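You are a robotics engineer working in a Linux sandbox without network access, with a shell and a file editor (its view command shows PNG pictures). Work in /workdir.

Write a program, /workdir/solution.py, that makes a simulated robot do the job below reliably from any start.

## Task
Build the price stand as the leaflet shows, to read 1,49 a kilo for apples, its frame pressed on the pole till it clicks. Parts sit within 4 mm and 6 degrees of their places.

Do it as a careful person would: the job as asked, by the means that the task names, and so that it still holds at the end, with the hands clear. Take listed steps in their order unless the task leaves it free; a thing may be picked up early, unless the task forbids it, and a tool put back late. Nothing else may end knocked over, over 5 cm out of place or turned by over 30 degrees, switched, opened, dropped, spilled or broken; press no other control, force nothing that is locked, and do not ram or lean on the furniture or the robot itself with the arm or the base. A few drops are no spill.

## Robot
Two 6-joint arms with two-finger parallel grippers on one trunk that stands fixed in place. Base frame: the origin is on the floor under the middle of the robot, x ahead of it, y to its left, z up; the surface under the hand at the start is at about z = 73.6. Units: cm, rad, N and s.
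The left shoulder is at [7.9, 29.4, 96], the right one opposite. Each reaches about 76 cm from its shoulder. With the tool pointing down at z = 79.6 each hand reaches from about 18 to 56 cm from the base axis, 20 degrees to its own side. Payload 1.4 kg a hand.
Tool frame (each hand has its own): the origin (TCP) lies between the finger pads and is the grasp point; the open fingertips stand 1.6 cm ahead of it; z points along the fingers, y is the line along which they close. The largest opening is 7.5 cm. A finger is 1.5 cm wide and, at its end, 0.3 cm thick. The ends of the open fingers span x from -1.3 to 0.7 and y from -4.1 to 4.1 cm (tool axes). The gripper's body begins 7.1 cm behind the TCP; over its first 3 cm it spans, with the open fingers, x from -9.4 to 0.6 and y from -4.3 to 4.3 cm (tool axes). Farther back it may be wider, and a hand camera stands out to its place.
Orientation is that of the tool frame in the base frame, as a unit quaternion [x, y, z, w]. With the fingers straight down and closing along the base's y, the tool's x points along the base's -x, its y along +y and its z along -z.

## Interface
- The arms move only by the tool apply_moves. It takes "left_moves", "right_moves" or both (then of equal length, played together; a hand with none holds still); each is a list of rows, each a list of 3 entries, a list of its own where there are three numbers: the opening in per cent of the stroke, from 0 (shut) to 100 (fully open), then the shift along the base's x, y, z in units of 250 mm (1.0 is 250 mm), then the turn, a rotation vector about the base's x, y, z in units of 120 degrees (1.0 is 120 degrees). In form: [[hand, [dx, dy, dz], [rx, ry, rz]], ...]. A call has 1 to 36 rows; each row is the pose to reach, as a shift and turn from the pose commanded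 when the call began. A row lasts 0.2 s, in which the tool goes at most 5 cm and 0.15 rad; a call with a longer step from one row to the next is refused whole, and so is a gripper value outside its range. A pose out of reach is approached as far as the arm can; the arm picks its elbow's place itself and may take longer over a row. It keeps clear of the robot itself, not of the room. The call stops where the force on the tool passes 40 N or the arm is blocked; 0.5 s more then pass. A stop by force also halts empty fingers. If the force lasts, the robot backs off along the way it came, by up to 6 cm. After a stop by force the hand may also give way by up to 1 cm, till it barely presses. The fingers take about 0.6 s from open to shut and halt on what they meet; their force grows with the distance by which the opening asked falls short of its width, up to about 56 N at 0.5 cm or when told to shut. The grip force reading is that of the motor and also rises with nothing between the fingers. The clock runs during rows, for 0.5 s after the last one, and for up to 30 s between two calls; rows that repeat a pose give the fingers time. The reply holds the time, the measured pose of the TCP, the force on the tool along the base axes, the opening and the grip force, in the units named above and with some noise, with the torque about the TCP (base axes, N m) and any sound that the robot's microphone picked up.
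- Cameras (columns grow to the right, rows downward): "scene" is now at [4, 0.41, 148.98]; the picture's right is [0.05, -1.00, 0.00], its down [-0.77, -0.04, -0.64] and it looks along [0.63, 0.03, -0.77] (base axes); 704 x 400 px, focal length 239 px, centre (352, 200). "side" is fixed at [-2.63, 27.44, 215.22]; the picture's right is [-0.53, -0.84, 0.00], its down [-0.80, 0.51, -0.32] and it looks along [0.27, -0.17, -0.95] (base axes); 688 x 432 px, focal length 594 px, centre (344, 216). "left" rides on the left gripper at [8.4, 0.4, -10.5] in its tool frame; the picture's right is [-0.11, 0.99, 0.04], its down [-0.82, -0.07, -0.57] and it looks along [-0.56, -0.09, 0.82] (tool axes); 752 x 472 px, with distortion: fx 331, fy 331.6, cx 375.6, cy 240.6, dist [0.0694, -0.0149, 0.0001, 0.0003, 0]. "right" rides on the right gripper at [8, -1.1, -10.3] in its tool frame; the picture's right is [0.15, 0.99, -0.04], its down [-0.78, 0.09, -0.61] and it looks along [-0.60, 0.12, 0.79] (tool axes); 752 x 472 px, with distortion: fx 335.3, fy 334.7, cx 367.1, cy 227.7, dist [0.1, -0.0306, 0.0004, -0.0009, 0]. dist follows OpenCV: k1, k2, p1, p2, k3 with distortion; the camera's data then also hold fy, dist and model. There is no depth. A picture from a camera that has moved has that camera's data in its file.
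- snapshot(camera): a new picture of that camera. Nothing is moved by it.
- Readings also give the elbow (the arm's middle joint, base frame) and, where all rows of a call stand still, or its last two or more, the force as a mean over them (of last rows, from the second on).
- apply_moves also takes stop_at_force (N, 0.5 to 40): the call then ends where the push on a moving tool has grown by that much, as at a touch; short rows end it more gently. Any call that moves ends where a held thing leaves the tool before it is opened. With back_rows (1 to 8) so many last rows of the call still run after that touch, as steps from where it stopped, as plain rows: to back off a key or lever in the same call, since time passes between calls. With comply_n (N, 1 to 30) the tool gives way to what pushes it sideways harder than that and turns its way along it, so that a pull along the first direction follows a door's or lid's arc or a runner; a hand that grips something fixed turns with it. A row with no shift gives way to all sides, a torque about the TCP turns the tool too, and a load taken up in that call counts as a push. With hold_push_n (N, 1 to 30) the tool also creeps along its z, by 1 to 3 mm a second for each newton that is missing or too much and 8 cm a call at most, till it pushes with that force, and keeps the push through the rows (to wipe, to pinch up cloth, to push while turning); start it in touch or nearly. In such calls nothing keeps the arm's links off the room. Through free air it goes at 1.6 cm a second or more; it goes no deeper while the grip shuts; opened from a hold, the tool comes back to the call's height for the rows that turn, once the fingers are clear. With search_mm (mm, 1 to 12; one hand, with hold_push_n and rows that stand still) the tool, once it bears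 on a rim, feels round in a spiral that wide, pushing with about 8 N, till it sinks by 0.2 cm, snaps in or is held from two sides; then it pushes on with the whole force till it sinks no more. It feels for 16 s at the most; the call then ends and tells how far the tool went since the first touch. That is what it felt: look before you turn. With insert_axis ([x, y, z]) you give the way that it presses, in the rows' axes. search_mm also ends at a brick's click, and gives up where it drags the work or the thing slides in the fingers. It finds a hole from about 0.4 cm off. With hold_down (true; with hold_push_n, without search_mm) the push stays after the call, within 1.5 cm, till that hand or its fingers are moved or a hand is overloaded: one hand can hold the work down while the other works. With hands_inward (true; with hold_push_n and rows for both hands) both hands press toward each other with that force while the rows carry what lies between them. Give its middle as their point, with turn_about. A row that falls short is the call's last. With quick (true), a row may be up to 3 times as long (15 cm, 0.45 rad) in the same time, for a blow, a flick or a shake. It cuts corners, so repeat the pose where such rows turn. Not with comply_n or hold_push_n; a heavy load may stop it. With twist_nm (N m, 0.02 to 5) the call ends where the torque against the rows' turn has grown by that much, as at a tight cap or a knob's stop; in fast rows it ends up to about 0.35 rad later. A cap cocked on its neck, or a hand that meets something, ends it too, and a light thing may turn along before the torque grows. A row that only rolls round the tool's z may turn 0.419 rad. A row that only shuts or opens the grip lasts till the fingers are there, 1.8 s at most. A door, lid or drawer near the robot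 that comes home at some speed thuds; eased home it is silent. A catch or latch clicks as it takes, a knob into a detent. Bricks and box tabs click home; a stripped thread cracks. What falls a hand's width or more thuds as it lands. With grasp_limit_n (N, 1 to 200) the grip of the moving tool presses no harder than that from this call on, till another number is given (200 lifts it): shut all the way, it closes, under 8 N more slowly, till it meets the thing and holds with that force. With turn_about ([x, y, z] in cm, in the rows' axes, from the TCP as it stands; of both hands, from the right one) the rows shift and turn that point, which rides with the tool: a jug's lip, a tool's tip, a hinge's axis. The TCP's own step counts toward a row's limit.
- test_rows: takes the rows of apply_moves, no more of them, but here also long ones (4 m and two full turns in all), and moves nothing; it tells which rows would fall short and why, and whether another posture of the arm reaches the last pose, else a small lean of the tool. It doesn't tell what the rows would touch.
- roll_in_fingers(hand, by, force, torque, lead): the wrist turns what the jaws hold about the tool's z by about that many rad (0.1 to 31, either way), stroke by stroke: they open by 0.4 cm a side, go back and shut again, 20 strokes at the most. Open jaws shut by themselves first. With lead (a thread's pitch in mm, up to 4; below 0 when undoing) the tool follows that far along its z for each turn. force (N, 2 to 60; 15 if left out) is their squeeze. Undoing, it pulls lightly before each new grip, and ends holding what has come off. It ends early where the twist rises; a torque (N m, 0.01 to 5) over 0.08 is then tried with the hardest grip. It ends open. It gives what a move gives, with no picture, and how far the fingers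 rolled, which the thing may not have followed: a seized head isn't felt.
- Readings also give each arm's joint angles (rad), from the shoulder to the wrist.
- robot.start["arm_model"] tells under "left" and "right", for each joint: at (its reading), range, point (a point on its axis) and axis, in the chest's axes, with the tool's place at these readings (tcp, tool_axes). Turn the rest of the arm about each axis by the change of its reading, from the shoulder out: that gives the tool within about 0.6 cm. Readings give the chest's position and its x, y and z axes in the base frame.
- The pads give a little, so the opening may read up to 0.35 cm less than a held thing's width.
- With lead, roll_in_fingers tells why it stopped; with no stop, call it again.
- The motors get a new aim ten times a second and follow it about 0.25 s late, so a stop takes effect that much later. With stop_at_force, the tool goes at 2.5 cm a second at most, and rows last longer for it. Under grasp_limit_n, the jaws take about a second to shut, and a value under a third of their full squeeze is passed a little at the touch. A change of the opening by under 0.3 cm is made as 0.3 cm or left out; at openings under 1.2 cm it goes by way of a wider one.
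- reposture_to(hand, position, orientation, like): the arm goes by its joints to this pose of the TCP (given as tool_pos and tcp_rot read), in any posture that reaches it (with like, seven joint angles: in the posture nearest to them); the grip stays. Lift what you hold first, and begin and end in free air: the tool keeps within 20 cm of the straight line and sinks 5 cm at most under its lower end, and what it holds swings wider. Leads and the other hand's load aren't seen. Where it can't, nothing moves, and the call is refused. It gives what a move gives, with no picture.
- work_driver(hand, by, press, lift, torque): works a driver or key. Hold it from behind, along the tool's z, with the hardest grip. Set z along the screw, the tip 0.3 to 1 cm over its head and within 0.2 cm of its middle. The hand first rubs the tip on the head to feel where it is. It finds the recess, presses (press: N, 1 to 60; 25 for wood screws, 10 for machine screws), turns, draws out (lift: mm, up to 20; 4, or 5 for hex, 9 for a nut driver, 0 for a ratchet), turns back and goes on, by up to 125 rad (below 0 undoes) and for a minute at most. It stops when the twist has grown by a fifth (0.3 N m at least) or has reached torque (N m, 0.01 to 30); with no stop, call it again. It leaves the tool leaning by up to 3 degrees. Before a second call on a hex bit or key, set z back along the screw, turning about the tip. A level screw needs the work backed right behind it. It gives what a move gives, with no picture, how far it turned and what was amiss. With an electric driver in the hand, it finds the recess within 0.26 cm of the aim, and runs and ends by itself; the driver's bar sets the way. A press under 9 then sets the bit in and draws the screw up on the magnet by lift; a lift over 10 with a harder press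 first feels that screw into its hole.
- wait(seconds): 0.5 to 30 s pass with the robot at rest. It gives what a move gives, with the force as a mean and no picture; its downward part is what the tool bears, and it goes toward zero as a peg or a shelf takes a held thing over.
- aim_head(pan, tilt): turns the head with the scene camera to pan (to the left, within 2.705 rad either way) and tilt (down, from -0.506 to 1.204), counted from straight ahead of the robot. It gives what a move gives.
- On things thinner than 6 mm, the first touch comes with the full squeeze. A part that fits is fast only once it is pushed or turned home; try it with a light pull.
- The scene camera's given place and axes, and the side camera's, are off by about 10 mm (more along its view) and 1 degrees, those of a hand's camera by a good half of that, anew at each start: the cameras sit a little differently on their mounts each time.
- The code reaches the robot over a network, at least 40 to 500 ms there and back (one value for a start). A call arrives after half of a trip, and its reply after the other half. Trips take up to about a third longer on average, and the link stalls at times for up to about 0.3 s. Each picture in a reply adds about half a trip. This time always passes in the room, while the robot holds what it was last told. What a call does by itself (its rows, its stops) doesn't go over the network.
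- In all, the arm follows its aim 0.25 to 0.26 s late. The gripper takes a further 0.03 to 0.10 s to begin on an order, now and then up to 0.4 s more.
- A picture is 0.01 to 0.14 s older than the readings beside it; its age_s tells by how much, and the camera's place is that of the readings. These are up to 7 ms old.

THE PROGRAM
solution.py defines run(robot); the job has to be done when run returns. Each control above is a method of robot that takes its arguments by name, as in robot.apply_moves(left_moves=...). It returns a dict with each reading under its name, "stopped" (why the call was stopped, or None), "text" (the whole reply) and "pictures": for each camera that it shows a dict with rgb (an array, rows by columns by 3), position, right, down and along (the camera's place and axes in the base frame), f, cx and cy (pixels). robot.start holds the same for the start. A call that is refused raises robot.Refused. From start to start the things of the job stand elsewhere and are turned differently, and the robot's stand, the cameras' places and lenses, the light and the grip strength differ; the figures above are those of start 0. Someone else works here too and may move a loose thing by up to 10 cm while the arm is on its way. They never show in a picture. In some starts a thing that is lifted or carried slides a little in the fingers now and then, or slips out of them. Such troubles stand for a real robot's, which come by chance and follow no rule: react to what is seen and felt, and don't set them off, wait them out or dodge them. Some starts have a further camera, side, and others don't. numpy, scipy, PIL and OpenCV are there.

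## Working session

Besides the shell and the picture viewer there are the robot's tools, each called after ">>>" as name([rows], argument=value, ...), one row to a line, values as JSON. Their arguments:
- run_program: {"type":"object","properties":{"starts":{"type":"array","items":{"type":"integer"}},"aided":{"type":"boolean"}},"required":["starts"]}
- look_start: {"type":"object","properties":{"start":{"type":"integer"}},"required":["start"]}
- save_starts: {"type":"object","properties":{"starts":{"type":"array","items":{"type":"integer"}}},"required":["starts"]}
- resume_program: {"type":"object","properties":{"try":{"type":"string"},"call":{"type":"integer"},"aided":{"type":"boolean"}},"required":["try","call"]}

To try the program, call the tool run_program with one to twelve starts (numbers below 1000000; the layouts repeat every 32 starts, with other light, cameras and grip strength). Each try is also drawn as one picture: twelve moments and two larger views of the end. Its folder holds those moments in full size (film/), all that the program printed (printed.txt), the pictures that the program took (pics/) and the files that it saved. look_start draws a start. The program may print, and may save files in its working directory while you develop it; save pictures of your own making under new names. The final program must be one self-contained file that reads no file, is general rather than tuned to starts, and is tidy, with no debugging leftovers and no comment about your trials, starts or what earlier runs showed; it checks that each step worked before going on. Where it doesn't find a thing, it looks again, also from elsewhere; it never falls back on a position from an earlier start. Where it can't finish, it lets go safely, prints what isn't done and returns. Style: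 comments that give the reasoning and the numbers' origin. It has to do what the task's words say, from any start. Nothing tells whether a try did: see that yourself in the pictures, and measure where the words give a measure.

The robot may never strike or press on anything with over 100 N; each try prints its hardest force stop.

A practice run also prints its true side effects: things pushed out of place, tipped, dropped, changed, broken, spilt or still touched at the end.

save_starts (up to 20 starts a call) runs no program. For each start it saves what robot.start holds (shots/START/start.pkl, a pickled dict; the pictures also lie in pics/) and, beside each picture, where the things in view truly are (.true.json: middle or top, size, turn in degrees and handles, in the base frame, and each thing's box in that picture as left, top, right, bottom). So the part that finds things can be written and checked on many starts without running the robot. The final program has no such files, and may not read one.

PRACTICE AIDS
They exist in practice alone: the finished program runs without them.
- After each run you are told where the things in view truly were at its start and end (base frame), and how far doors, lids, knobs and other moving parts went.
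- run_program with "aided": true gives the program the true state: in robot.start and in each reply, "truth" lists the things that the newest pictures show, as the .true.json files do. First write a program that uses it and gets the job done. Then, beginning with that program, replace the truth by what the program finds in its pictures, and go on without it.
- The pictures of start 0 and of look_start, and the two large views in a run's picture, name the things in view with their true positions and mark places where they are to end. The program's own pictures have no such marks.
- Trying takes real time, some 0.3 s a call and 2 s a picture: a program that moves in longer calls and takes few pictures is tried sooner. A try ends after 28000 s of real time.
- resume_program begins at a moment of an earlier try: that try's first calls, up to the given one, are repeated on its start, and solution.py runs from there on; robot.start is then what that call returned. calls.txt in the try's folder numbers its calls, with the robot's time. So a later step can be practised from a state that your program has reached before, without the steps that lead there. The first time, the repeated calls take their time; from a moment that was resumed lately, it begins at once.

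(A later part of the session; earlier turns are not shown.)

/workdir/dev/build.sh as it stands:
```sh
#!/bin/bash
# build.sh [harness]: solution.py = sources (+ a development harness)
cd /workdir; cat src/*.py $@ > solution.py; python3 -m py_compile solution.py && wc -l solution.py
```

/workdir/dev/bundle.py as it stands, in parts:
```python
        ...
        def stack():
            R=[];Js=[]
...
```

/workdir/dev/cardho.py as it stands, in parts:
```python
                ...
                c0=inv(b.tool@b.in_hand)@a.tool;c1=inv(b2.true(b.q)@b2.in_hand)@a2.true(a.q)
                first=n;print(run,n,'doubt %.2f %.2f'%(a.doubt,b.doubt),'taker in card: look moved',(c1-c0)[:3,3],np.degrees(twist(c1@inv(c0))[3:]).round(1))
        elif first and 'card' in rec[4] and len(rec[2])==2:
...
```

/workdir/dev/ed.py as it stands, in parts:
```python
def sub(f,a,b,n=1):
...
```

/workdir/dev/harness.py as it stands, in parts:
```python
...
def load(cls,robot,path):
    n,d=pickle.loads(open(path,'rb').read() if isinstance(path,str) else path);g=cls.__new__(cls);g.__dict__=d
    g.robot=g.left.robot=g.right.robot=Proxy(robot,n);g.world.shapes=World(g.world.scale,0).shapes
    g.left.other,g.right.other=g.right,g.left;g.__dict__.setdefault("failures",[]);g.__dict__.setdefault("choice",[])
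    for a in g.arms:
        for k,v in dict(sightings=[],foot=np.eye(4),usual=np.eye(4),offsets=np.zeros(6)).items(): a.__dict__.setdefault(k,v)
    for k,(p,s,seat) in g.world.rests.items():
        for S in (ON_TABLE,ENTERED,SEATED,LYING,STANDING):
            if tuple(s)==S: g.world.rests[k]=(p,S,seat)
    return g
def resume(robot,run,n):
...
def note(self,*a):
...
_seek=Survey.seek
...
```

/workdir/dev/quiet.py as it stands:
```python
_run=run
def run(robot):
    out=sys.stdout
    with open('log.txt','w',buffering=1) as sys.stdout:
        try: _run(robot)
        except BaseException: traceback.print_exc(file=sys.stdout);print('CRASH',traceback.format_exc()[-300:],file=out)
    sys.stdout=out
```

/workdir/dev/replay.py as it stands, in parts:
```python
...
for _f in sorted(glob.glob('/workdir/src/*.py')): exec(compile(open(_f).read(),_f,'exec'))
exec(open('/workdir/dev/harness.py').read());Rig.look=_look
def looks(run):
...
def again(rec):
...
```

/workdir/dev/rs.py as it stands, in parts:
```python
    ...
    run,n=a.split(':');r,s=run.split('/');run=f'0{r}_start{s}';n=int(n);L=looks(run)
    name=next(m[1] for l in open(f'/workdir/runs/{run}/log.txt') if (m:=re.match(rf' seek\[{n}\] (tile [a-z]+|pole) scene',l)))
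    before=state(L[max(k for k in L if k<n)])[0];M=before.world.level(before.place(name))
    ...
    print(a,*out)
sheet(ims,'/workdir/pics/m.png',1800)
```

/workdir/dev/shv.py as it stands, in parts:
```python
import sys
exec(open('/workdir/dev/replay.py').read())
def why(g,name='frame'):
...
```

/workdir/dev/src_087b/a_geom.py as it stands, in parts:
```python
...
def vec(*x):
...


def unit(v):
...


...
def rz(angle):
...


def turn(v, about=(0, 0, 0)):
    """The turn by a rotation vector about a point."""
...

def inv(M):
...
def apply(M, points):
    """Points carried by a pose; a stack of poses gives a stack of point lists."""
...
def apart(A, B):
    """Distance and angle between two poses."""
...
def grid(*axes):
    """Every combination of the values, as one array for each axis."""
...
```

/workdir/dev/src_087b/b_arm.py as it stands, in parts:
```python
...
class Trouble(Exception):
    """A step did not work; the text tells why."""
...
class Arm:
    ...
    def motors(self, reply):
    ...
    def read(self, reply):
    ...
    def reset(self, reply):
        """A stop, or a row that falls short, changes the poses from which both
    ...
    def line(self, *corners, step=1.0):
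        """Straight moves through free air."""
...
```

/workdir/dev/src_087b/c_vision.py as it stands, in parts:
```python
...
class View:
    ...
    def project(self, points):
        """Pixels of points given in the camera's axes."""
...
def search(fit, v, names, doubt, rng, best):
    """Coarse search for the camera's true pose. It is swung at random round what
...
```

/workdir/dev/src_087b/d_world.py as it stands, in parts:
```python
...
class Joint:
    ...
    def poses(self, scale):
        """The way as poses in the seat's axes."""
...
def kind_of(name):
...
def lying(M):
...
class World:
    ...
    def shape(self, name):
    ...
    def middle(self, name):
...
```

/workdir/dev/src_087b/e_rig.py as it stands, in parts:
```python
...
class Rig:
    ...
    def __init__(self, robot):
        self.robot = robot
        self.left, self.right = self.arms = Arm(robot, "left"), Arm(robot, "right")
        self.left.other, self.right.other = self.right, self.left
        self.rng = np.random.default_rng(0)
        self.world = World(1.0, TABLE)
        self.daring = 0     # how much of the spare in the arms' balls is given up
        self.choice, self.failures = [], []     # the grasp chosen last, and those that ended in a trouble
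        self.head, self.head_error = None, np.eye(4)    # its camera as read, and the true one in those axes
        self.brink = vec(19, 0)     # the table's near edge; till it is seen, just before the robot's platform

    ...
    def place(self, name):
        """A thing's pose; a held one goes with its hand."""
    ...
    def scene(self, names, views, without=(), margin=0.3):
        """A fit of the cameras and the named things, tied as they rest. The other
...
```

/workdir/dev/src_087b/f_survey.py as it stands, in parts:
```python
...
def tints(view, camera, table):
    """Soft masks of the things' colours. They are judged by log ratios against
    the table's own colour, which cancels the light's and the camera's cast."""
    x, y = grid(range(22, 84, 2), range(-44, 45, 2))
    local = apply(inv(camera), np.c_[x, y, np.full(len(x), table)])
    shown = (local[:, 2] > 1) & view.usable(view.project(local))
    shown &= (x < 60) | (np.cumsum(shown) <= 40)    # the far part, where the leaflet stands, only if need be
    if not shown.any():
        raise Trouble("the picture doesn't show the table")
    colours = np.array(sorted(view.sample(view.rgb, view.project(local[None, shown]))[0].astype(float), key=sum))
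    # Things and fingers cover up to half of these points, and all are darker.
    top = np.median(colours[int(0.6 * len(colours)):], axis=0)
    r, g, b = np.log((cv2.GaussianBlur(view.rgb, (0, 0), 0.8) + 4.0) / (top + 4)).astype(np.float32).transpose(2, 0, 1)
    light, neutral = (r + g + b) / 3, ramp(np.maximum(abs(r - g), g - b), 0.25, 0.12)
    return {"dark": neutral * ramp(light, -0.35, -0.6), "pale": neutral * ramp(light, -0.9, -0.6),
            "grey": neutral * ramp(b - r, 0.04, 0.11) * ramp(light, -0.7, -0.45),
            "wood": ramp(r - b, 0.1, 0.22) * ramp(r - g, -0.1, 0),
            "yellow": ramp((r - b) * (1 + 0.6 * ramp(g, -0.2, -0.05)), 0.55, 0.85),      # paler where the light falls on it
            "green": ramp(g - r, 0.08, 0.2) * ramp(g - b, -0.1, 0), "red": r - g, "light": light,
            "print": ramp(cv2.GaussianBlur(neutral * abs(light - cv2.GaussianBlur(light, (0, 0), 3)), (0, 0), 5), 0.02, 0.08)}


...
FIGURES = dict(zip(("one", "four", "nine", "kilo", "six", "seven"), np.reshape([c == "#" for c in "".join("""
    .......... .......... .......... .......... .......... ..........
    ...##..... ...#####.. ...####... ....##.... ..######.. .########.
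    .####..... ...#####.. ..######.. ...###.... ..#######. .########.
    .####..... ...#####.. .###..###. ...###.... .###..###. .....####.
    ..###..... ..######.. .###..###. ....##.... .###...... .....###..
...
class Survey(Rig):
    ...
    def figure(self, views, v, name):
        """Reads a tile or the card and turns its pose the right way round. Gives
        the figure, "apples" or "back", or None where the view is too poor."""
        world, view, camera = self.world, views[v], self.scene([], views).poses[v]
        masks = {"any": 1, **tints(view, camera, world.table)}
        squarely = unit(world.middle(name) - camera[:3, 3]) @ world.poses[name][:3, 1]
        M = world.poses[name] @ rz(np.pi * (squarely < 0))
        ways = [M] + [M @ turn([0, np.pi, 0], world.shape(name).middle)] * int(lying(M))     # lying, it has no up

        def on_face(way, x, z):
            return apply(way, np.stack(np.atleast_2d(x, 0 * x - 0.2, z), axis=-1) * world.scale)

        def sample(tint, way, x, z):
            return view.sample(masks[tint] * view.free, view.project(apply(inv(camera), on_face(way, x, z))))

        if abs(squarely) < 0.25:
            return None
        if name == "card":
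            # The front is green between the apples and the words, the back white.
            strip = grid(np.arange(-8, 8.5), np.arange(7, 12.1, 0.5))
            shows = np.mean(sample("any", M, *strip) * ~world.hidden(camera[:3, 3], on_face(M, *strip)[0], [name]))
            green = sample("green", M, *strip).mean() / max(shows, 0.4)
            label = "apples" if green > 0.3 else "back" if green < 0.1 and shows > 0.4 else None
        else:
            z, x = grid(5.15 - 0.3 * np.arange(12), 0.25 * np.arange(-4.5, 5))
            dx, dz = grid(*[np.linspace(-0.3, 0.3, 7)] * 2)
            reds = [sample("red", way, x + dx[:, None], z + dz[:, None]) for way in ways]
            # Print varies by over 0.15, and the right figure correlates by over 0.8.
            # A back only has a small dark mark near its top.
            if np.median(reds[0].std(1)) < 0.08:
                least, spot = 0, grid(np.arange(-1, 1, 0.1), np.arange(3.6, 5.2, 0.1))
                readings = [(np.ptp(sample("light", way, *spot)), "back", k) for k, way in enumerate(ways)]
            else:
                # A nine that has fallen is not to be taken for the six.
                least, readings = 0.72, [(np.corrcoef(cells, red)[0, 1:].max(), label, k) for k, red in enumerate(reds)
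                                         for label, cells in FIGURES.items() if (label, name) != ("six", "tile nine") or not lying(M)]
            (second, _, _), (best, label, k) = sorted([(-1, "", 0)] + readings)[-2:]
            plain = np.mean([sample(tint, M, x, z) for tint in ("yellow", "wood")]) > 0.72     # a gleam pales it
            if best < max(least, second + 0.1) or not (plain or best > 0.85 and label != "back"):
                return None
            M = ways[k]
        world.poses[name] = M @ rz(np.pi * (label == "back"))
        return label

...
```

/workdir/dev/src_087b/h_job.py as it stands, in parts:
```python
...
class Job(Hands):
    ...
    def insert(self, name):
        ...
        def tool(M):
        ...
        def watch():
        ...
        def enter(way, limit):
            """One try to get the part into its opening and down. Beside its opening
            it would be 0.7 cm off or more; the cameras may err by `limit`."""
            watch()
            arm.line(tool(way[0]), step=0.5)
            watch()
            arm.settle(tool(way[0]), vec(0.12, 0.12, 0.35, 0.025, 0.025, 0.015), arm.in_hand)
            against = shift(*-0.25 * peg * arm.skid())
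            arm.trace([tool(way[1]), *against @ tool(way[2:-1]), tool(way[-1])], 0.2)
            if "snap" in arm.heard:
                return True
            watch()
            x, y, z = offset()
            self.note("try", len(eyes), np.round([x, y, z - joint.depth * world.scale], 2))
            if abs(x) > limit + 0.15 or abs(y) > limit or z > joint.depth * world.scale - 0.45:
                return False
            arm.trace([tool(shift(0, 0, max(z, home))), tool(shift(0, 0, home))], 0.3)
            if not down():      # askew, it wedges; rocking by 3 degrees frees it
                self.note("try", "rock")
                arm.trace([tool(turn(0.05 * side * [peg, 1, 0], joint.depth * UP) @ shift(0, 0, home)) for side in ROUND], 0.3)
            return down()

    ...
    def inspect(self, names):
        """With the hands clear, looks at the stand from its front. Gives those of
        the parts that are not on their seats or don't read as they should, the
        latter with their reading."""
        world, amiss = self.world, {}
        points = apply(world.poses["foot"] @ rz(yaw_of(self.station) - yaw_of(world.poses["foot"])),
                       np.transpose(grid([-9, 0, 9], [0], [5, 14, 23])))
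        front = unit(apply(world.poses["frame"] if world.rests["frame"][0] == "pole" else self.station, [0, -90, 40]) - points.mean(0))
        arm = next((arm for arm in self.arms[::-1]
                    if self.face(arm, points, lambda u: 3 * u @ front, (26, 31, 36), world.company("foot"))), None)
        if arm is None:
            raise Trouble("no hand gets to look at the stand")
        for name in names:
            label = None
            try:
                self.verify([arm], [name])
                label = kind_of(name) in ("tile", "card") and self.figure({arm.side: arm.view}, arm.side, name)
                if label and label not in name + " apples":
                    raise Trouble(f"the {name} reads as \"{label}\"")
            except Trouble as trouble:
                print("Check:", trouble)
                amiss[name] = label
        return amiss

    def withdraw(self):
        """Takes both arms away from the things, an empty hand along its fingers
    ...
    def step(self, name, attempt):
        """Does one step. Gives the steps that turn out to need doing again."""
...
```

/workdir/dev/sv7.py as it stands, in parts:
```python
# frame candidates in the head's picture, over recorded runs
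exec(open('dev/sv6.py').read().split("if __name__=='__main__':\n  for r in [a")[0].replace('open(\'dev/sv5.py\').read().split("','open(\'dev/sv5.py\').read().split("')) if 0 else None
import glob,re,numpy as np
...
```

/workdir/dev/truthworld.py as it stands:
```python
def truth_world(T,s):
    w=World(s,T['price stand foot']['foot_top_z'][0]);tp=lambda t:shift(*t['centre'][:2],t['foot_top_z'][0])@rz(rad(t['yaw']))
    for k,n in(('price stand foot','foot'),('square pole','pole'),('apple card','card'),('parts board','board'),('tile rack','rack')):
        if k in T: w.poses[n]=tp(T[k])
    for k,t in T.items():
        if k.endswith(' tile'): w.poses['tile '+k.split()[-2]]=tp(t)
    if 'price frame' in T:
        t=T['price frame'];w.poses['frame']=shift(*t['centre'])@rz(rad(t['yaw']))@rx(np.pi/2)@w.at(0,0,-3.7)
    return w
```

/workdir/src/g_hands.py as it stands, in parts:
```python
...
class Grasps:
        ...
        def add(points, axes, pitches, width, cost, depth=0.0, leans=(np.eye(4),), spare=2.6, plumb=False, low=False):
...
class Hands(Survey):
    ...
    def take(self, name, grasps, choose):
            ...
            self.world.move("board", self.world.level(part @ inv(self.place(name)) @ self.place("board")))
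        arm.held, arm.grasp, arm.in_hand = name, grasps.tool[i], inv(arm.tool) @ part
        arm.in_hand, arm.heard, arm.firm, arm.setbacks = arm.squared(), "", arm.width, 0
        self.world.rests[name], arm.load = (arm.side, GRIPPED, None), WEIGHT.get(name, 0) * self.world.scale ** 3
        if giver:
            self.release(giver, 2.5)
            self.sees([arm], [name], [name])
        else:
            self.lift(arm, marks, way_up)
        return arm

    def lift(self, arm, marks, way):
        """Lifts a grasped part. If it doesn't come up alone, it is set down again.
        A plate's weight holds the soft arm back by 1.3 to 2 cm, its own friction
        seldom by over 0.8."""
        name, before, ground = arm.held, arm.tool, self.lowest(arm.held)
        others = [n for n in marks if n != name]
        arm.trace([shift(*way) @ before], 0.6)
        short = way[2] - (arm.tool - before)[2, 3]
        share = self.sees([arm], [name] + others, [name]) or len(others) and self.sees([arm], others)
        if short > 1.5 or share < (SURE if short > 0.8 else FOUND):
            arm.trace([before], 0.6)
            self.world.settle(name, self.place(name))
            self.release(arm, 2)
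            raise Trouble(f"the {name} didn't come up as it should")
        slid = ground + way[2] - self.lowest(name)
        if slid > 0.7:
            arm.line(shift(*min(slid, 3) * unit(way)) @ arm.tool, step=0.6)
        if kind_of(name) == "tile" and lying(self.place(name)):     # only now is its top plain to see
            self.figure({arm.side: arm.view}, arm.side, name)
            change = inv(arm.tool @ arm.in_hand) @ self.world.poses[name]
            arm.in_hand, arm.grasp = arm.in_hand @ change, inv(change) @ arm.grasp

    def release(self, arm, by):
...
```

```bash
cd /workdir && cat > dev/back.py <<'EOF'
exec(open('/workdir/dev/replay.py').read())
def rect(g,arm,name):
    view=arm.view;cam=g.scene([],{arm.side:view}).poses[arm.side];w=g.world
    sq=unit(w.middle(name)-cam[:3,3])@w.poses[name][:3,1]
    M=w.poses[name]@rz(np.pi*(sq<0))
    z,x=np.meshgrid(np.arange(6.3,-0.5,-0.04),np.arange(-2.5,2.5,0.04),indexing='ij')
    P=apply(M,np.stack([x,0*x-0.2,z],-1).reshape(1,-1,3)*w.scale)
    pix=view.project(apply(inv(cam),P)).reshape(*x.shape,2).astype(np.float32)
    im=cv2.remap(np.ascontiguousarray(view.rgb),pix[...,0],pix[...,1],cv2.INTER_LINEAR)
    return im,sq
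if __name__=='__main__':
  rows=[]
  for spec in sys.argv[1:]:
    run,name,a,b=spec.split(':');name='tile '+name;L=looks(run);ims=[]
    for n in sorted(L):
        if int(a)<=n<=int(b) and name in L[n][3]:
            g=again(L[n])
            for s in L[n][2]:
                im,sq=rect(g,getattr(g,s),name);im=im.copy()
                cv2.putText(im,f'{n}{s[0]} {sq:.2f}',(2,12),0,0.4,(0,0,255),1);ims.append(im)
    for k in range(0,len(ims),12):
        r=ims[k:k+12];rows.append(np.hstack(r+[0*r[0]]*(12-len(r))))
  cv2.imwrite('/workdir/pics/m.png',np.vstack(rows)[...,::-1])
EOF
grep -n "figure\|Trouble" runs/085_start843/log.txt runs/072_start609/log.txt | grep -v "tile [1-6]" | cut -c1-150; grep -B3 "figure tile [a-z]* [a-z]* back" runs/085_start843/log.txt runs/072_start609/log.txt | grep "look\[\|seek\[" | cut -c1-100
```

```text
runs/085_start843/log.txt:155: figure card left apples
runs/085_start843/log.txt:388:Trouble with the tile kilo: the tile kilo can't be seen where expected
runs/085_start843/log.txt:453: figure tile kilo right None
runs/085_start843/log.txt:473: figure tile kilo right back
runs/085_start843/log.txt:486: figure tile kilo right back
runs/085_start843/log.txt:584: figure tile one right one
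runs/085_start843/log.txt:587: figure tile four right four
runs/085_start843/log.txt:590: figure tile nine right nine
runs/085_start843/log.txt:593: figure tile kilo right kilo
runs/085_start843/log.txt:596: figure card right apples
runs/072_start609/log.txt:151: figure card left apples
runs/072_start609/log.txt:188:Trouble with the foot: the right arm was stopped (stopped in row 8 (right hand): the held thing left the tool; the comma
runs/072_start609/log.txt:275:Trouble with the frame: the frame can't be seen where expected
runs/072_start609/log.txt:416:Trouble with the tile four: the right arm was stopped (stopped in row 17 (right hand): the held thing left the tool; the
runs/072_start609/log.txt:480: figure tile four right back
runs/072_start609/log.txt:491: figure tile four right back
runs/072_start609/log.txt:640: figure tile one right one
runs/072_start609/log.txt:643: figure tile four right four
runs/072_start609/log.txt:646: figure tile nine right nine
runs/072_start609/log.txt:649: figure tile kilo right kilo
runs/072_start609/log.txt:652: figure card right apples
runs/085_start843/log.txt- seek[249] tile kilo right True 0.9s rack
runs/085_start843/log.txt- look[263] r doubt[0.39] 1.9s S[0.72] kilo:0.87 rack:0.73 seven:0.74 six:0
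runs/072_start609/log.txt- seek[213] tile four right True 0.8s table
runs/072_start609/log.txt- look[225] r doubt[0.44] 2.0s S[0.73] four:0.87 foot:0.00 pole:0.00 frame:
```

```bash
cd /workdir && time OMP_NUM_THREADS=1 python3 dev/back.py 088_start875:kilo:262:365 085_start843:kilo:249:300 072_start609:four:213:265 2>&1 | tail -5
```

```text
real	0m47.730s
user	0m46.093s
sys	0m1.791s
```

View /workdir/pics/m.png

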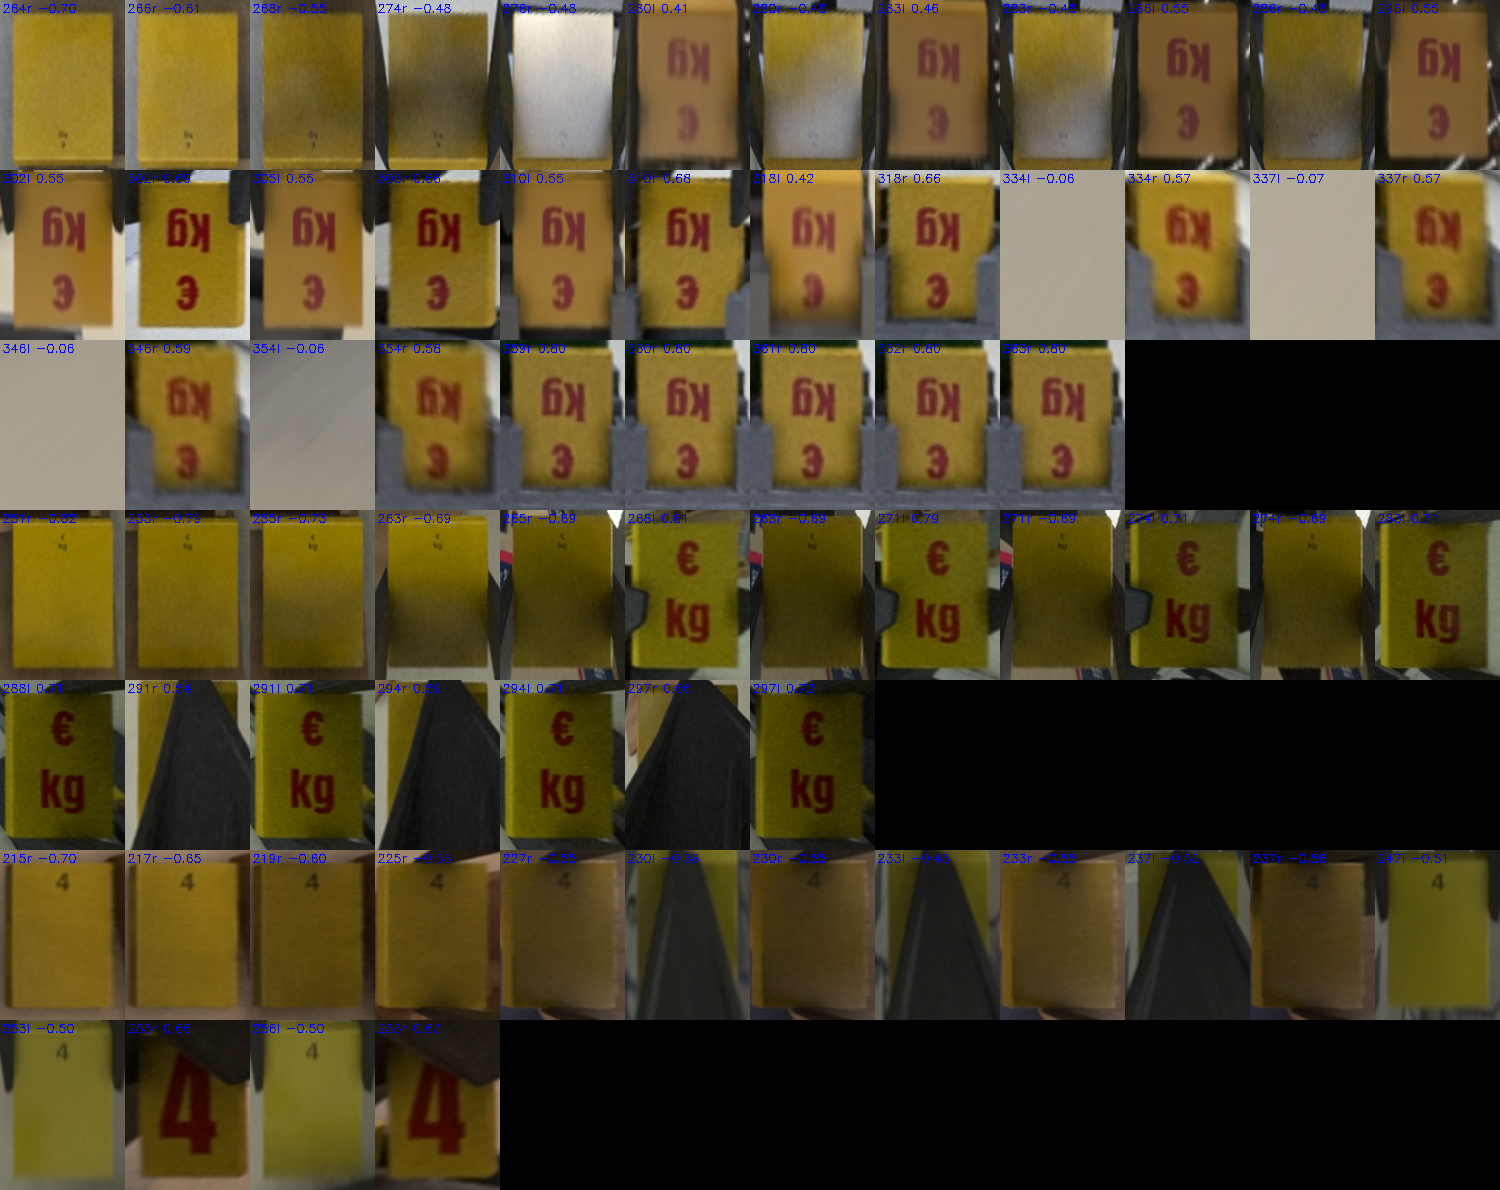

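```bash
cd /workdir && cat > dev/back2.py <<'EOF'
import sys
sys.argv,args=sys.argv[:1],sys.argv[1:]
exec(open('/workdir/dev/replay.py').read())
out=[]
def grab(g,arm,name,tag):
    view=arm.view;cam=g.scene([],{arm.side:view}).poses[arm.side];w=g.world
    sq=unit(w.middle(name)-cam[:3,3])@w.poses[name][:3,1]
    if abs(sq)<0.25: return
    M=w.poses[name]@rz(np.pi*(sq<0))
    z,x=np.meshgrid(2.9+0.05*np.arange(68,-69,-1),0.05*np.arange(-50,51),indexing='ij')
    P=apply(M,np.stack([x,0*x-0.2,z],-1).reshape(1,-1,3)*w.scale)
    pix=view.project(apply(inv(cam),P)).reshape(*x.shape,2).astype(np.float32)
    im=cv2.remap(cv2.GaussianBlur(np.ascontiguousarray(view.rgb),(0,0),0.8).astype(np.float32),pix[...,0],pix[...,1],cv2.INTER_LINEAR)
    L=np.log(im+4);red=(L[...,0]-L[...,1])[23:90,27:74]
    if red.std()<0.08: out.append((tag,im))
for run in ['088_start875','085_start843','072_start609','043_start335','042_start218','042_start219','042_start220','042_start221','042_start222','041_start217','041_start218']:
    log=open(f'/workdir/runs/{run}/log.txt').read()
    name='tile '+re.search(r'figure tile ([a-z]+) \w+ back',log)[1]
    seeks=[int(n) for n in re.findall(r'seek\[(\d+)\] '+name+' (?:left|right) True',log)]
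    try: L=looks(run)
    except Exception as e: print(run,e);continue
    k=0
    for n in sorted(L):
        try:
            if n in seeks:
                g=again(L[n]);s=L[n][2][0];arm=getattr(g,s)
                if _seek(g,{s:arm.view},s,name,16) and lying(g.world.poses[name]): grab(g,arm,name,f'{run[-3:]} {n}s')
            elif any(0<n-m<16 for m in seeks) and name in L[n][3] and k<5:
                g=again(L[n]);k+=1
                for s in L[n][2]: grab(g,getattr(g,s),name,f'{run[-3:]} {n}{s[0]}')
        except Exception as e: print(run,n,repr(e))
pickle.dump(out,open('/workdir/dev/backs.pkl','wb'))
EOF
time OMP_NUM_THREADS=1 python3 dev/back2.py 2>&1 | grep -v cand | tail -20
cat > dev/back3.py <<'EOF'
import pickle,cv2,numpy as np
out=pickle.load(open('/workdir/dev/backs.pkl','rb'));ims=[]
for tag,im in out:
    L=np.log(im+4);r=[]
    for ch in (L.mean(2),L[...,0],):
      for A in (ch,ch[::-1,::-1]):
        rows=slice(18,39,2)
        l,m,rr=(A[rows,42+d:59+d:2] for d in (-14,0,14))
        r.append((np.minimum(l,rr)-m).max())
    old=[np.ptp(A[24:55:2,30:70:2]) for A in (L.mean(2),L.mean(2)[::-1,::-1])]
    v=np.clip(im*200/np.percentile(im,90),0,255).astype(np.uint8);v=np.vstack([v,np.zeros((50,v.shape[1],3),np.uint8)])
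    for k,t in enumerate([tag,'%.2f %.2f'%tuple(old),'%.2f %.2f'%tuple(r[:2]),'%.2f %.2f'%tuple(r[2:])]): cv2.putText(v,t,(2,148+12*k),0,0.4,(255,255,255),1)
    ims.append(v)
rows=[np.hstack((ims[k:k+14]+[0*ims[0]]*14)[:14]) for k in range(0,len(ims),14)]
cv2.imwrite('/workdir/pics/m.png',np.vstack(rows)[...,::-1])
EOF
python3 dev/back3.py
```

```text
042_start221 174 AttributeError("'Job' object has no attribute 'brink'")
042_start221 176 AttributeError("'Job' object has no attribute 'brink'")
042_start221 179 AttributeError("'Job' object has no attribute 'brink'")
042_start221 181 AttributeError("'Job' object has no attribute 'brink'")
042_start222 33 AttributeError("'Job' object has no attribute 'brink'")
042_start222 35 AttributeError("'Job' object has no attribute 'brink'")
TROUBLE the tile one can't be seen where expected
042_start222 46 AttributeError("'Job' object has no attribute 'brink'")
042_start222 48 AttributeError("'Job' object has no attribute 'brink'")
042_start222 50 AttributeError("'Job' object has no attribute 'brink'")
042_start222 70 AttributeError("'Job' object has no attribute 'brink'")
042_start222 89 AttributeError("'Job' object has no attribute 'brink'")
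041_start217 210 AttributeError("'Job' object has no attribute 'brink'")
041_start217 212 AttributeError("'Job' object has no attribute 'brink'")
041_start217 217 AttributeError("'Job' object has no attribute 'brink'")
041_start217 222 AttributeError("'Job' object has no attribute 'brink'")
041_start217 227 AttributeError("'Job' object has no attribute 'brink'")
041_start218 219 AttributeError("'Job' object has no attribute 'brink'")
041_start218 221 AttributeError("'Job' object has no attribute 'brink'")
TROUBLE the tile nine can't be seen where expected
real	1m57.691s
user	1m55.884s
sys	0m1.745s
```

View /workdir/pics/m.png

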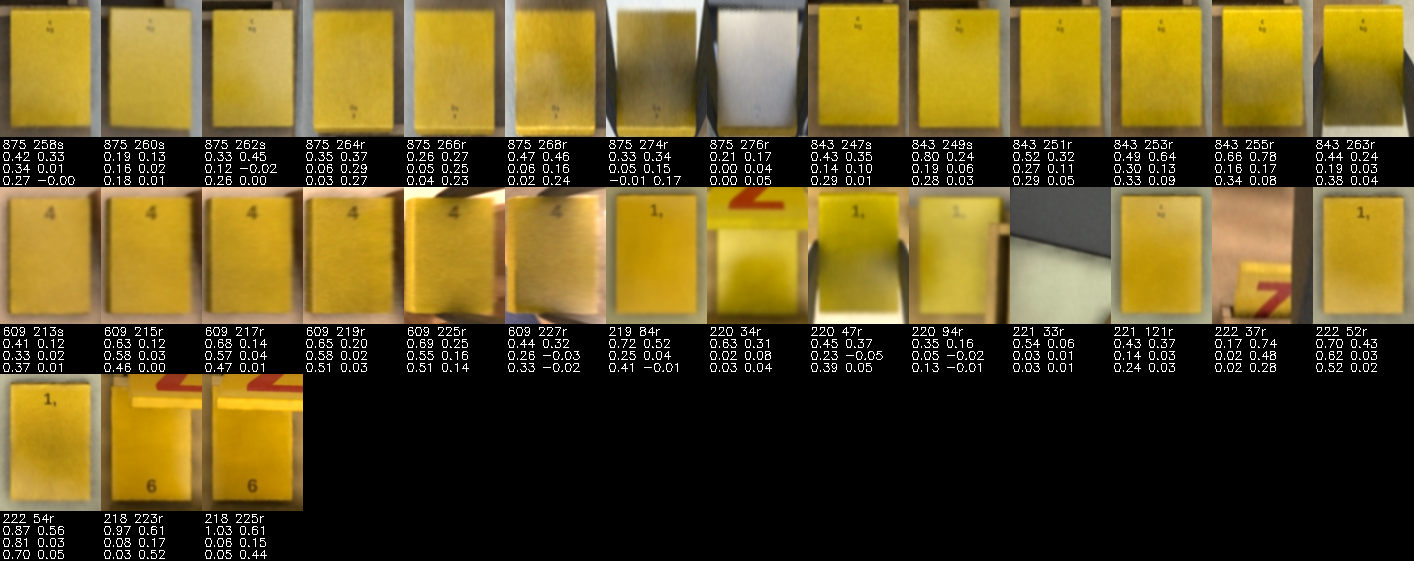

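```bash
cd /workdir && cp -r src dev/src_088 && python3 - <<'EOF'
exec(open('/workdir/dev/ed.py').read())
sub('f_survey.py','''"red": r - g, "light": light,''','''"red": r - g, "light": light, "ink": -r,''')
sub('f_survey.py','''        ways = [M] + [M @ turn([0, np.pi, 0], world.shape(name).middle)] * int(lying(M))     # lying, it has no up
''','''        fallen = bool(lying(M)) or name in self.fallen      # then either end may be its top
        ways = [M] + [M @ turn([0, np.pi, 0], world.shape(name).middle)] * fallen
''')
sub('f_survey.py','''            # Print varies by over 0.15, and the right figure correlates by over 0.8.
            # A back only has a small dark mark near its top.
            if np.median(reds[0].std(1)) < 0.08:
                least, spot = 0, grid(np.arange(-1, 1, 0.1), np.arange(3.6, 5.2, 0.1))
                readings = [(np.ptp(sample("light", way, *spot)), "back", k) for k, way in enumerate(ways)]
''','''            # Print varies by over 0.15, and the right figure correlates by over 0.8.
            if np.median(reds[0].std(1)) < 0.08:
                least, readings = -1, [(mark(way), "back", k) for k, way in enumerate(ways)]
''')
sub('f_survey.py','''        if abs(squarely) < 0.25:
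            return None
''','''        def mark(way):
            """A tile's back only has a small mark near its top. Unlike a shadow or the rim
            of a gleam, that is darker than what lies to both its sides."""
            x, z = grid(np.arange(-0.4, 0.45, 0.1), np.arange(4.4, 5.45, 0.1))
            left, middle, right = (sample("ink", way, x + dx, z) for dx in (-0.7, 0, 0.7))
            return np.max(middle - np.maximum(left, right))

        if abs(squarely) < 0.25:
            return None
''')
sub('f_survey.py','''!= ("six", "tile nine") or not lying(M)]''','''!= ("six", "tile nine") or not fallen]''')
sub('e_rig.py','''        self.head, self.head_error =''','''        self.fallen = set()     # tiles that were picked up lying, till their front has been read
        self.head, self.head_error =''')
sub('g_hands.py','''        else:
            self.lift(arm, marks, way_up)
        return arm
''','''        else:
            self.lift(arm, marks, way_up)
            if kind_of(name) == "tile" and lying(part):
                self.fallen.add(name)
        self.reread([arm])
        return arm

    def reread(self, eyes):
        """Reads a fallen tile in the first of these hands again, in their last
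        pictures. Tells whether it is held another way round than was thought."""
        arm, name, before = eyes[0], eyes[0].held, eyes[0].in_hand
        for eye in eyes:
            if name in self.fallen:
                if self.figure({eye.side: eye.view}, eye.side, name) in FIGURES:
                    self.fallen.remove(name)
                change = inv(arm.tool @ arm.in_hand) @ self.world.poses[name]
                arm.in_hand, arm.grasp = arm.in_hand @ change, inv(change) @ arm.grasp
        return apart(before, arm.in_hand)[1] > 1
''')
sub('g_hands.py','''        if kind_of(name) == "tile" and lying(self.place(name)):     # only now is its top plain to see
            self.figure({arm.side: arm.view}, arm.side, name)
            change = inv(arm.tool @ arm.in_hand) @ self.world.poses[name]
            arm.in_hand, arm.grasp = arm.in_hand @ change, inv(change) @ arm.grasp
''','')
sub('h_job.py','''            watch()
            arm.line(tool(way[0]), step=0.5)
''','''            watch()
            if self.reread(eyes):
                raise Trouble(f"the {name} is held the wrong way round")
            arm.line(tool(way[0]), step=0.5)
''')
sub('h_job.py','''                    raise Trouble(f"the {name} reads as \\"{label}\\"")
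''','''                    raise Trouble(f"the {name} reads as \\"{label}\\"")
                if world.poses[name][2, 2] < 0:
                    raise Trouble(f"the {name} is upside down")
''')
s=open('/workdir/dev/harness.py').read()
open('/workdir/dev/harness.py','w').write(s.replace('g.__dict__.setdefault("choice",[])','g.__dict__.setdefault("choice",[]);g.__dict__.setdefault("fallen",set());g.__dict__.setdefault("brink",vec(19,0))'))
EOF
grep -n "def lying" -A4 src/*.py; grep -n "def apart" -A8 src/a_geom.py; cat dev/x_blind.py; ls dev/x_*; sed -n 250,258p runs/088_start875/calls.txt | cut -c1-120; sed -n 270,277p runs/088_start875/calls.txt | cut -c1-120
```

```text
src/d_world.py:106:def lying(M):
src/d_world.py-107-    return M[2, 2] < 0.9
src/d_world.py-108-
src/d_world.py-109-
src/d_world.py-110-class World:
102:def apart(A, B):
103-    """Distance and angle between two poses."""
104-    x = twist(inv(A) @ B)
105-    return norm(x[..., :3], axis=-1), norm(x[..., 3:], axis=-1)
106-
107-
108-def straight(A, B, step=1.0):
109-    """Poses on the straight way from A to B, about `step` apart, without A."""
110-    distance, angle = apart(A, B)
def run(robot):
    g=load(Job,robot,'/workdir/runs/083_start816/state_before_frame.pkl')
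    for a in g.arms: a.reset(robot.start)
    for k in range(1,6):
        try: g.note('=====','frame');g.step('frame',k);break
        except Trouble as t: print('Trouble with the x:',t)
    print('calls',g.robot.n)
dev/x_1.py
dev/x_2.py
dev/x_3.py
dev/x_4.py
dev/x_5.py
dev/x_6.py
dev/x_7.py
dev/x_8.py
dev/x_9.py
dev/x_blind.py
dev/x_data.py
dev/x_drop.py
dev/x_fall.py
dev/x_go.py
dev/x_peg.py
dev/x_probe.py
250 685.1 s snapshot
251 691.8 s apply_moves
252 695.7 s apply_moves
253 696.1 s snapshot
254 703.7 s apply_moves
255 705.2 s aim_head
256 705.6 s snapshot
257 715.1 s apply_moves
258 715.5 s snapshot
270 750.1 s apply_moves
271 752.3 s apply_moves
272 753.4 s apply_moves
273 757.0 s apply_moves
274 757.4 s snapshot
275 763.1 s apply_moves
276 763.5 s snapshot
277 772.1 s apply_moves
```

```bash
cd /workdir && cat > dev/x_up.py <<'EOF'
def run(robot):
    for n in (252,273,295):
        g,*_=resume(robot,'088_start875',n)
        if all(np.abs(a.motors(robot.start)-a.q).max()<0.012 for a in g.arms): break
    else: return print('no state')
    print('state',n)
    for a in g.arms: a.reset(robot.start)
    if n>252: g.fallen.add('tile kilo')
    for k in range(0,6):
        try: g.note('=====','tile kilo');g.step('tile kilo',k);break
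        except Trouble as t: print('Trouble with the x:',t)
    g.withdraw();print(g.inspect(['tile kilo']))
    print('calls',g.robot.n)
EOF
dev/build.sh dev/harness.py dev/x_up.py dev/quiet.py
```

```text
2653 solution.py
```

>>> resume_program(try="088_start875", call=252)

```text
start 875: the program ran to its end; ended at 885 s after 71 calls; force stops 0; side effects: none; picture: runs/089_start875/film.png
truly, at the start (base frame, cm): price stand foot middle [51.1, 1.1, 75.6], turned 175.0 degrees; square pole middle [45.7, 14.6, 79.2], turned -81.0 degrees; figure one tile middle [40.0, -31.7, 77.9], turned -78.0 degrees; figure four tile middle [47.6, -30.1, 77.9], turned -78.0 degrees; figure nine tile middle [44.7, -16.5, 77.9], turned -78.0 degrees; kilo tile middle [38.1, -16.8, 77.9], turned -72.0 degrees; apple card middle [49.9, 28.4, 81.1], turned -89.0 degrees; price frame middle [73.9, 31.8, 75.2], turned 93.0 degrees; figure seven tile middle [38.6, -24.9, 77.9], turned -78.0 degrees; figure six tile middle [46.2, -23.3, 77.9], turned -78.0 degrees; tile rack middle [42.5, -24.0, 75.5], turned -78.0 degrees; parts board middle [45.6, 25.5, 75.7], turned -89.0 degrees
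truly, at the end (base frame, cm): price stand foot middle [29.9, 0.8, 75.6], turned -25.0 degrees; square pole middle [29.9, 0.7, 79.0], turned -25.0 degrees; figure one tile middle [23.7, 3.0, 87.1], turned -25.0 degrees; figure four tile middle [27.6, 1.2, 87.1], turned -25.0 degrees; figure nine tile middle [31.6, -0.6, 87.1], turned -25.0 degrees; kilo tile middle [35.7, -2.6, 87.1], turned -25.0 degrees; apple card middle [49.9, 28.4, 81.1], turned -89.0 degrees; price frame middle [29.9, 0.7, 85.2], turned -25.0 degrees; figure seven tile middle [38.7, -24.9, 77.9], turned -78.0 degrees; figure six tile middle [46.2, -23.3, 77.9], turned -78.0 degrees; tile rack middle [42.6, -24.1, 75.5], turned -78.0 degrees; parts board middle [45.6, 25.5, 75.7], turned -89.0 degrees
```

>>> resume_program(try="088_start875", call=295)

```text
start 875: the program ran to its end; ended at 993 s after 65 calls; force stops 0; side effects: none; picture: runs/090_start875/film.png
truly, at the start (base frame, cm): price stand foot middle [51.1, 1.1, 75.6], turned 175.0 degrees; square pole middle [45.7, 14.6, 79.2], turned -81.0 degrees; figure one tile middle [40.0, -31.7, 77.9], turned -78.0 degrees; figure four tile middle [47.6, -30.1, 77.9], turned -78.0 degrees; figure nine tile middle [44.7, -16.5, 77.9], turned -78.0 degrees; kilo tile middle [38.1, -16.8, 77.9], turned -72.0 degrees; apple card middle [49.9, 28.4, 81.1], turned -89.0 degrees; price frame middle [73.9, 31.8, 75.2], turned 93.0 degrees; figure seven tile middle [38.6, -24.9, 77.9], turned -78.0 degrees; figure six tile middle [46.2, -23.3, 77.9], turned -78.0 degrees; tile rack middle [42.5, -24.0, 75.5], turned -78.0 degrees; parts board middle [45.6, 25.5, 75.7], turned -89.0 degrees
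truly, at the end (base frame, cm): price stand foot middle [29.9, 0.8, 75.6], turned -25.0 degrees; square pole middle [29.9, 0.7, 79.0], turned -25.0 degrees; figure one tile middle [23.7, 3.1, 87.1], turned -25.0 degrees; figure four tile middle [27.6, 1.2, 87.1], turned -25.0 degrees; figure nine tile middle [31.6, -0.6, 87.1], turned -25.0 degrees; kilo tile middle [35.7, -2.5, 87.1], turned -25.0 degrees; apple card middle [49.9, 28.4, 81.1], turned -89.0 degrees; price frame middle [29.9, 0.7, 85.2], turned -25.0 degrees; figure seven tile middle [38.7, -24.9, 77.9], turned -78.0 degrees; figure six tile middle [46.2, -23.2, 77.9], turned -78.0 degrees; tile rack middle [42.6, -24.0, 75.5], turned -78.0 degrees; parts board middle [45.6, 25.5, 75.7], turned -89.0 degrees
```

```bash
cd /workdir && grep -h "figure\|Trouble\|state\|^{\|CRASH" runs/089_start875/log.txt runs/090_start875/log.txt | cut -c1-160; diff src/g_hands.py dev/src_087b/g_hands.py | sed -n 1,70p; sed -n 80,104p runs/087_start875/calls.txt | tr '\n' ';'; cat runs/087_start875/printed.txt | head -20
```

```text
state 252
Trouble with the x: the tile kilo can't be seen where expected
 figure tile kilo right back
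 figure tile kilo right back
 figure tile kilo left None
 figure tile kilo left None
 figure tile kilo right None
 figure tile kilo right kilo
{}
state 295
 figure tile kilo left kilo
Trouble with the x: the tile kilo is held the wrong way round
 figure tile kilo right kilo
{}
272,274c272,273
<         """The best push or drag that brings the lying frame to where it can be grasped, if
<         there is one: the arm, its tool's first pose in the frame's axes, the tool's
<         way, and the force with which it bears down."""
---
>         """The best push that brings the lying frame to where it can be grasped, if
>         there is one: the arm, its tool's first pose in the frame's axes, and the shift."""
276,280c275,278
<         yaw, pitch, lean = grid(rad(range(0, 360, 15)), *[rad(range(-60, 61, 10))] * 2)
<         for (side, inward), distance in itertools.product(FRAME_SIDES, (4, 8, 12, -4, -7)):
<             inward, drag = unit(part[:3, :3] @ inward * [1, 1, 0]), distance < 0
<             way = (distance + 2 * (not drag)) * inward      # 2 cm more for a push, since it may turn
<             steps = pose(p=np.linspace(0, way, 4))
---
>         yaw, pitch, lean = grid(rad(range(0, 360, 15)), *[rad(range(-40, 41, 10))] * 2)
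>         for (side, inward), distance in itertools.product(FRAME_SIDES, (4, 8, 12)):
>             direction = unit(part[:3, :3] @ inward * [1, 1, 0])
>             steps = pose(p=np.linspace(0, distance + 2, 4)[:, None] * direction)    # 2 cm more, since it may turn
282c280
<             world.move(name, shift(*distance * inward) @ part)
---
>             world.move(name, shift(*distance * direction) @ part)
285,287c283,285
<             # The fingertips come down before that side to half of its height, or else onto its top.
<             x, y, _ = apply(part, world.scale * vec(*side)) + (1.2 if drag else -1.5) * inward
<             tools = shift(x, y, world.table + 1 + 1.8 * drag) @ rz(yaw) @ DOWN @ ry(pitch) @ rx(lean) @ shift(0, 0, -1.6)
---
>             # The fingertips come down 1.5 cm before that side, to half of its height.
>             tip = apply(part, world.scale * vec(*side)) - 1.5 * direction
>             tools = shift(*tip[:2], world.table + 1) @ rz(yaw) @ DOWN @ ry(pitch) @ rx(lean) @ shift(0, 0, -1.6)
293,295c291,292
<                 costs = np.max(strains, axis=0) + pitch ** 2 + lean ** 2
<                 cost = costs.min() + plan[0] + 10 * drag + 0.2 * (abs(distance) + abs(world.middle(name)[1]))
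<                 options.append((cost, arm, inv(part) @ tools[costs.argmin()], way + 1.2 * (not drag) * inward, 6 * drag))
---
>                 costs = np.max(strains, axis=0) + pitch ** 2 + lean ** 2 + plan[0] + 0.2 * (distance + abs(world.middle(name)[1]))
>                 options.append((costs.min(), arm, inv(part) @ tools[costs.argmin()], (distance + 2) * direction))
300,301c297,298
<         """Close behind the card or far out, no grasp gets to the frame. Then shut
<         fingers slide it over the table."""
---
>         """Close behind the card, no grasp gets to the frame. Then shut fingers push
>         it out over the table."""
303,305c300,302
<             plan = self.plan_shove(name, grasps, goals)
<             if plan:
<                 arm, tool, way, force = plan
---
>             push = self.plan_shove(name, grasps, goals)
>             if push:
>                 arm, tool, way = push
310,311c307,308
<                 for stop, arm.load in ((4 * UP, 0), (0 * UP, 0), (0 * UP, -force), (way, -force), (way, 0), (0.9 * way + 5 * UP, 0)):
<                     arm.trace([shift(*stop) @ self.place(name) @ tool], 0.5)
---
>                 stops = [4 * UP, 0 * UP, way + 1.2 * unit(way), way + 5 * UP]
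>                 arm.trace(list(pose(p=stops) @ self.place(name) @ tool), 0.5)
313c310
<                 raise Trouble(f"the {name} had to be slid into reach")
---
>                 raise Trouble(f"the {name} had to be pushed into reach")
367,369d363
<             if kind_of(name) == "tile" and lying(part):
<                 self.fallen.add(name)
<         self.reread([arm])
372,383d365
<     def reread(self, eyes):
<         """Reads a fallen tile in the first of these hands again, in their last
<         pictures. Tells whether it is held another way round than was thought."""
<         arm, name, before = eyes[0], eyes[0].held, eyes[0].in_hand
80 244.9 s apply_moves;81 246.0 s apply_moves;82 248.5 s apply_moves;83 249.0 s snapshot;84 252.9 s apply_moves;85 254.2 s reposture_to;86 255.2 s reposture_to;87 256.3 s apply_moves;88 262.7 s apply_moves;89 264.1 s aim_head;90 264.5 s snapshot;91 275.0 s apply_moves;92 275.4 s snapshot;93 299.4 s apply_moves;94 300.9 s aim_head;95 301.4 s snapshot;96 311.7 s apply_moves;97 312.2 s snapshot;Trouble with the frame: the left arm was stopped (stopped in row 7 (left hand): the held thing left the tool; the commanded pose is now the measured one)
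Trouble with the frame: no hand can reach the frame
Traceback (most recent call last):
  File "solution.py", line 2474, in run
    Job(robot).build()
    ~~~~~~~~~~~~~~~~^^
  File "solution.py", line 2461, in build
    steps = self.step(name, attempts[name]) + steps[1:]
            ~~~~~~~~~^^^^^^^^^^^^^^^^^^^^^^
  File "solution.py", line 2444, in step
    elif attempt and self.recover(name):
                     ~~~~~~~~~~~~^^^^^^
  File "solution.py", line 2419, in recover
    self.find(name, self.world.middle(name))
    ~~~~~~~~~^^^^^^^^^^^^^^^^^^^^^^^^^^^^^^^
  File "solution.py", line 1698, in find
```

```bash
cd /workdir && cat > dev/x_drag.py <<'EOF'
def run(robot):
    g=load(Job,robot,'/workdir/runs/088_start875/state_before_frame.pkl')
    for a in g.arms: a.reset(robot.start)
    for k in range(1,7):
        try: g.note('=====','frame');g.step('frame',k);break
        except Trouble as t: print('Trouble with the x:',t)
    print('calls',g.robot.n)
EOF
dev/build.sh dev/harness.py dev/x_drag.py dev/quiet.py
```

```text
2647 solution.py
```

>>> resume_program(try="087_start875", call=93)

```text
start 875: the program ran to its end; ended at 679 s after 90 calls; force stops 0; side effects: none; picture: runs/091_start875/film.png
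truly, at the start (base frame, cm): price stand foot middle [51.1, 1.1, 75.6], turned 175.0 degrees; square pole middle [45.7, 14.6, 79.2], turned -81.0 degrees; figure one tile middle [40.0, -31.7, 77.9], turned -78.0 degrees; figure four tile middle [47.6, -30.1, 77.9], turned -78.0 degrees; figure nine tile middle [44.7, -16.5, 77.9], turned -78.0 degrees; kilo tile middle [38.1, -16.8, 77.9], turned -72.0 degrees; apple card middle [49.9, 28.4, 81.1], turned -89.0 degrees; price frame middle [73.9, 31.8, 75.2], turned 93.0 degrees; figure seven tile middle [38.6, -24.9, 77.9], turned -78.0 degrees; figure six tile middle [46.2, -23.3, 77.9], turned -78.0 degrees; tile rack middle [42.5, -24.0, 75.5], turned -78.0 degrees; parts board middle [45.6, 25.5, 75.7], turned -89.0 degrees
truly, at the end (base frame, cm): price stand foot middle [28.5, -0.8, 75.6], turned -116.0 degrees; square pole middle [28.5, -0.9, 79.0], turned -116.0 degrees; figure one tile middle [40.0, -31.7, 77.9], turned -78.0 degrees; figure four tile middle [47.6, -30.1, 77.9], turned -78.0 degrees; figure nine tile middle [44.7, -16.5, 77.9], turned -78.0 degrees; kilo tile middle [38.1, -16.8, 77.9], turned -72.0 degrees; apple card middle [49.9, 28.4, 81.1], turned -89.0 degrees; price frame middle [79.3, 27.9, 75.2], turned 100.0 degrees; parts board middle [45.6, 25.5, 75.7], turned -89.0 degrees; leaflet middle [73.4, -9.3, 87.4], turned -88.0 degrees; figure seven tile middle [38.6, -24.9, 77.9], turned -78.0 degrees
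```

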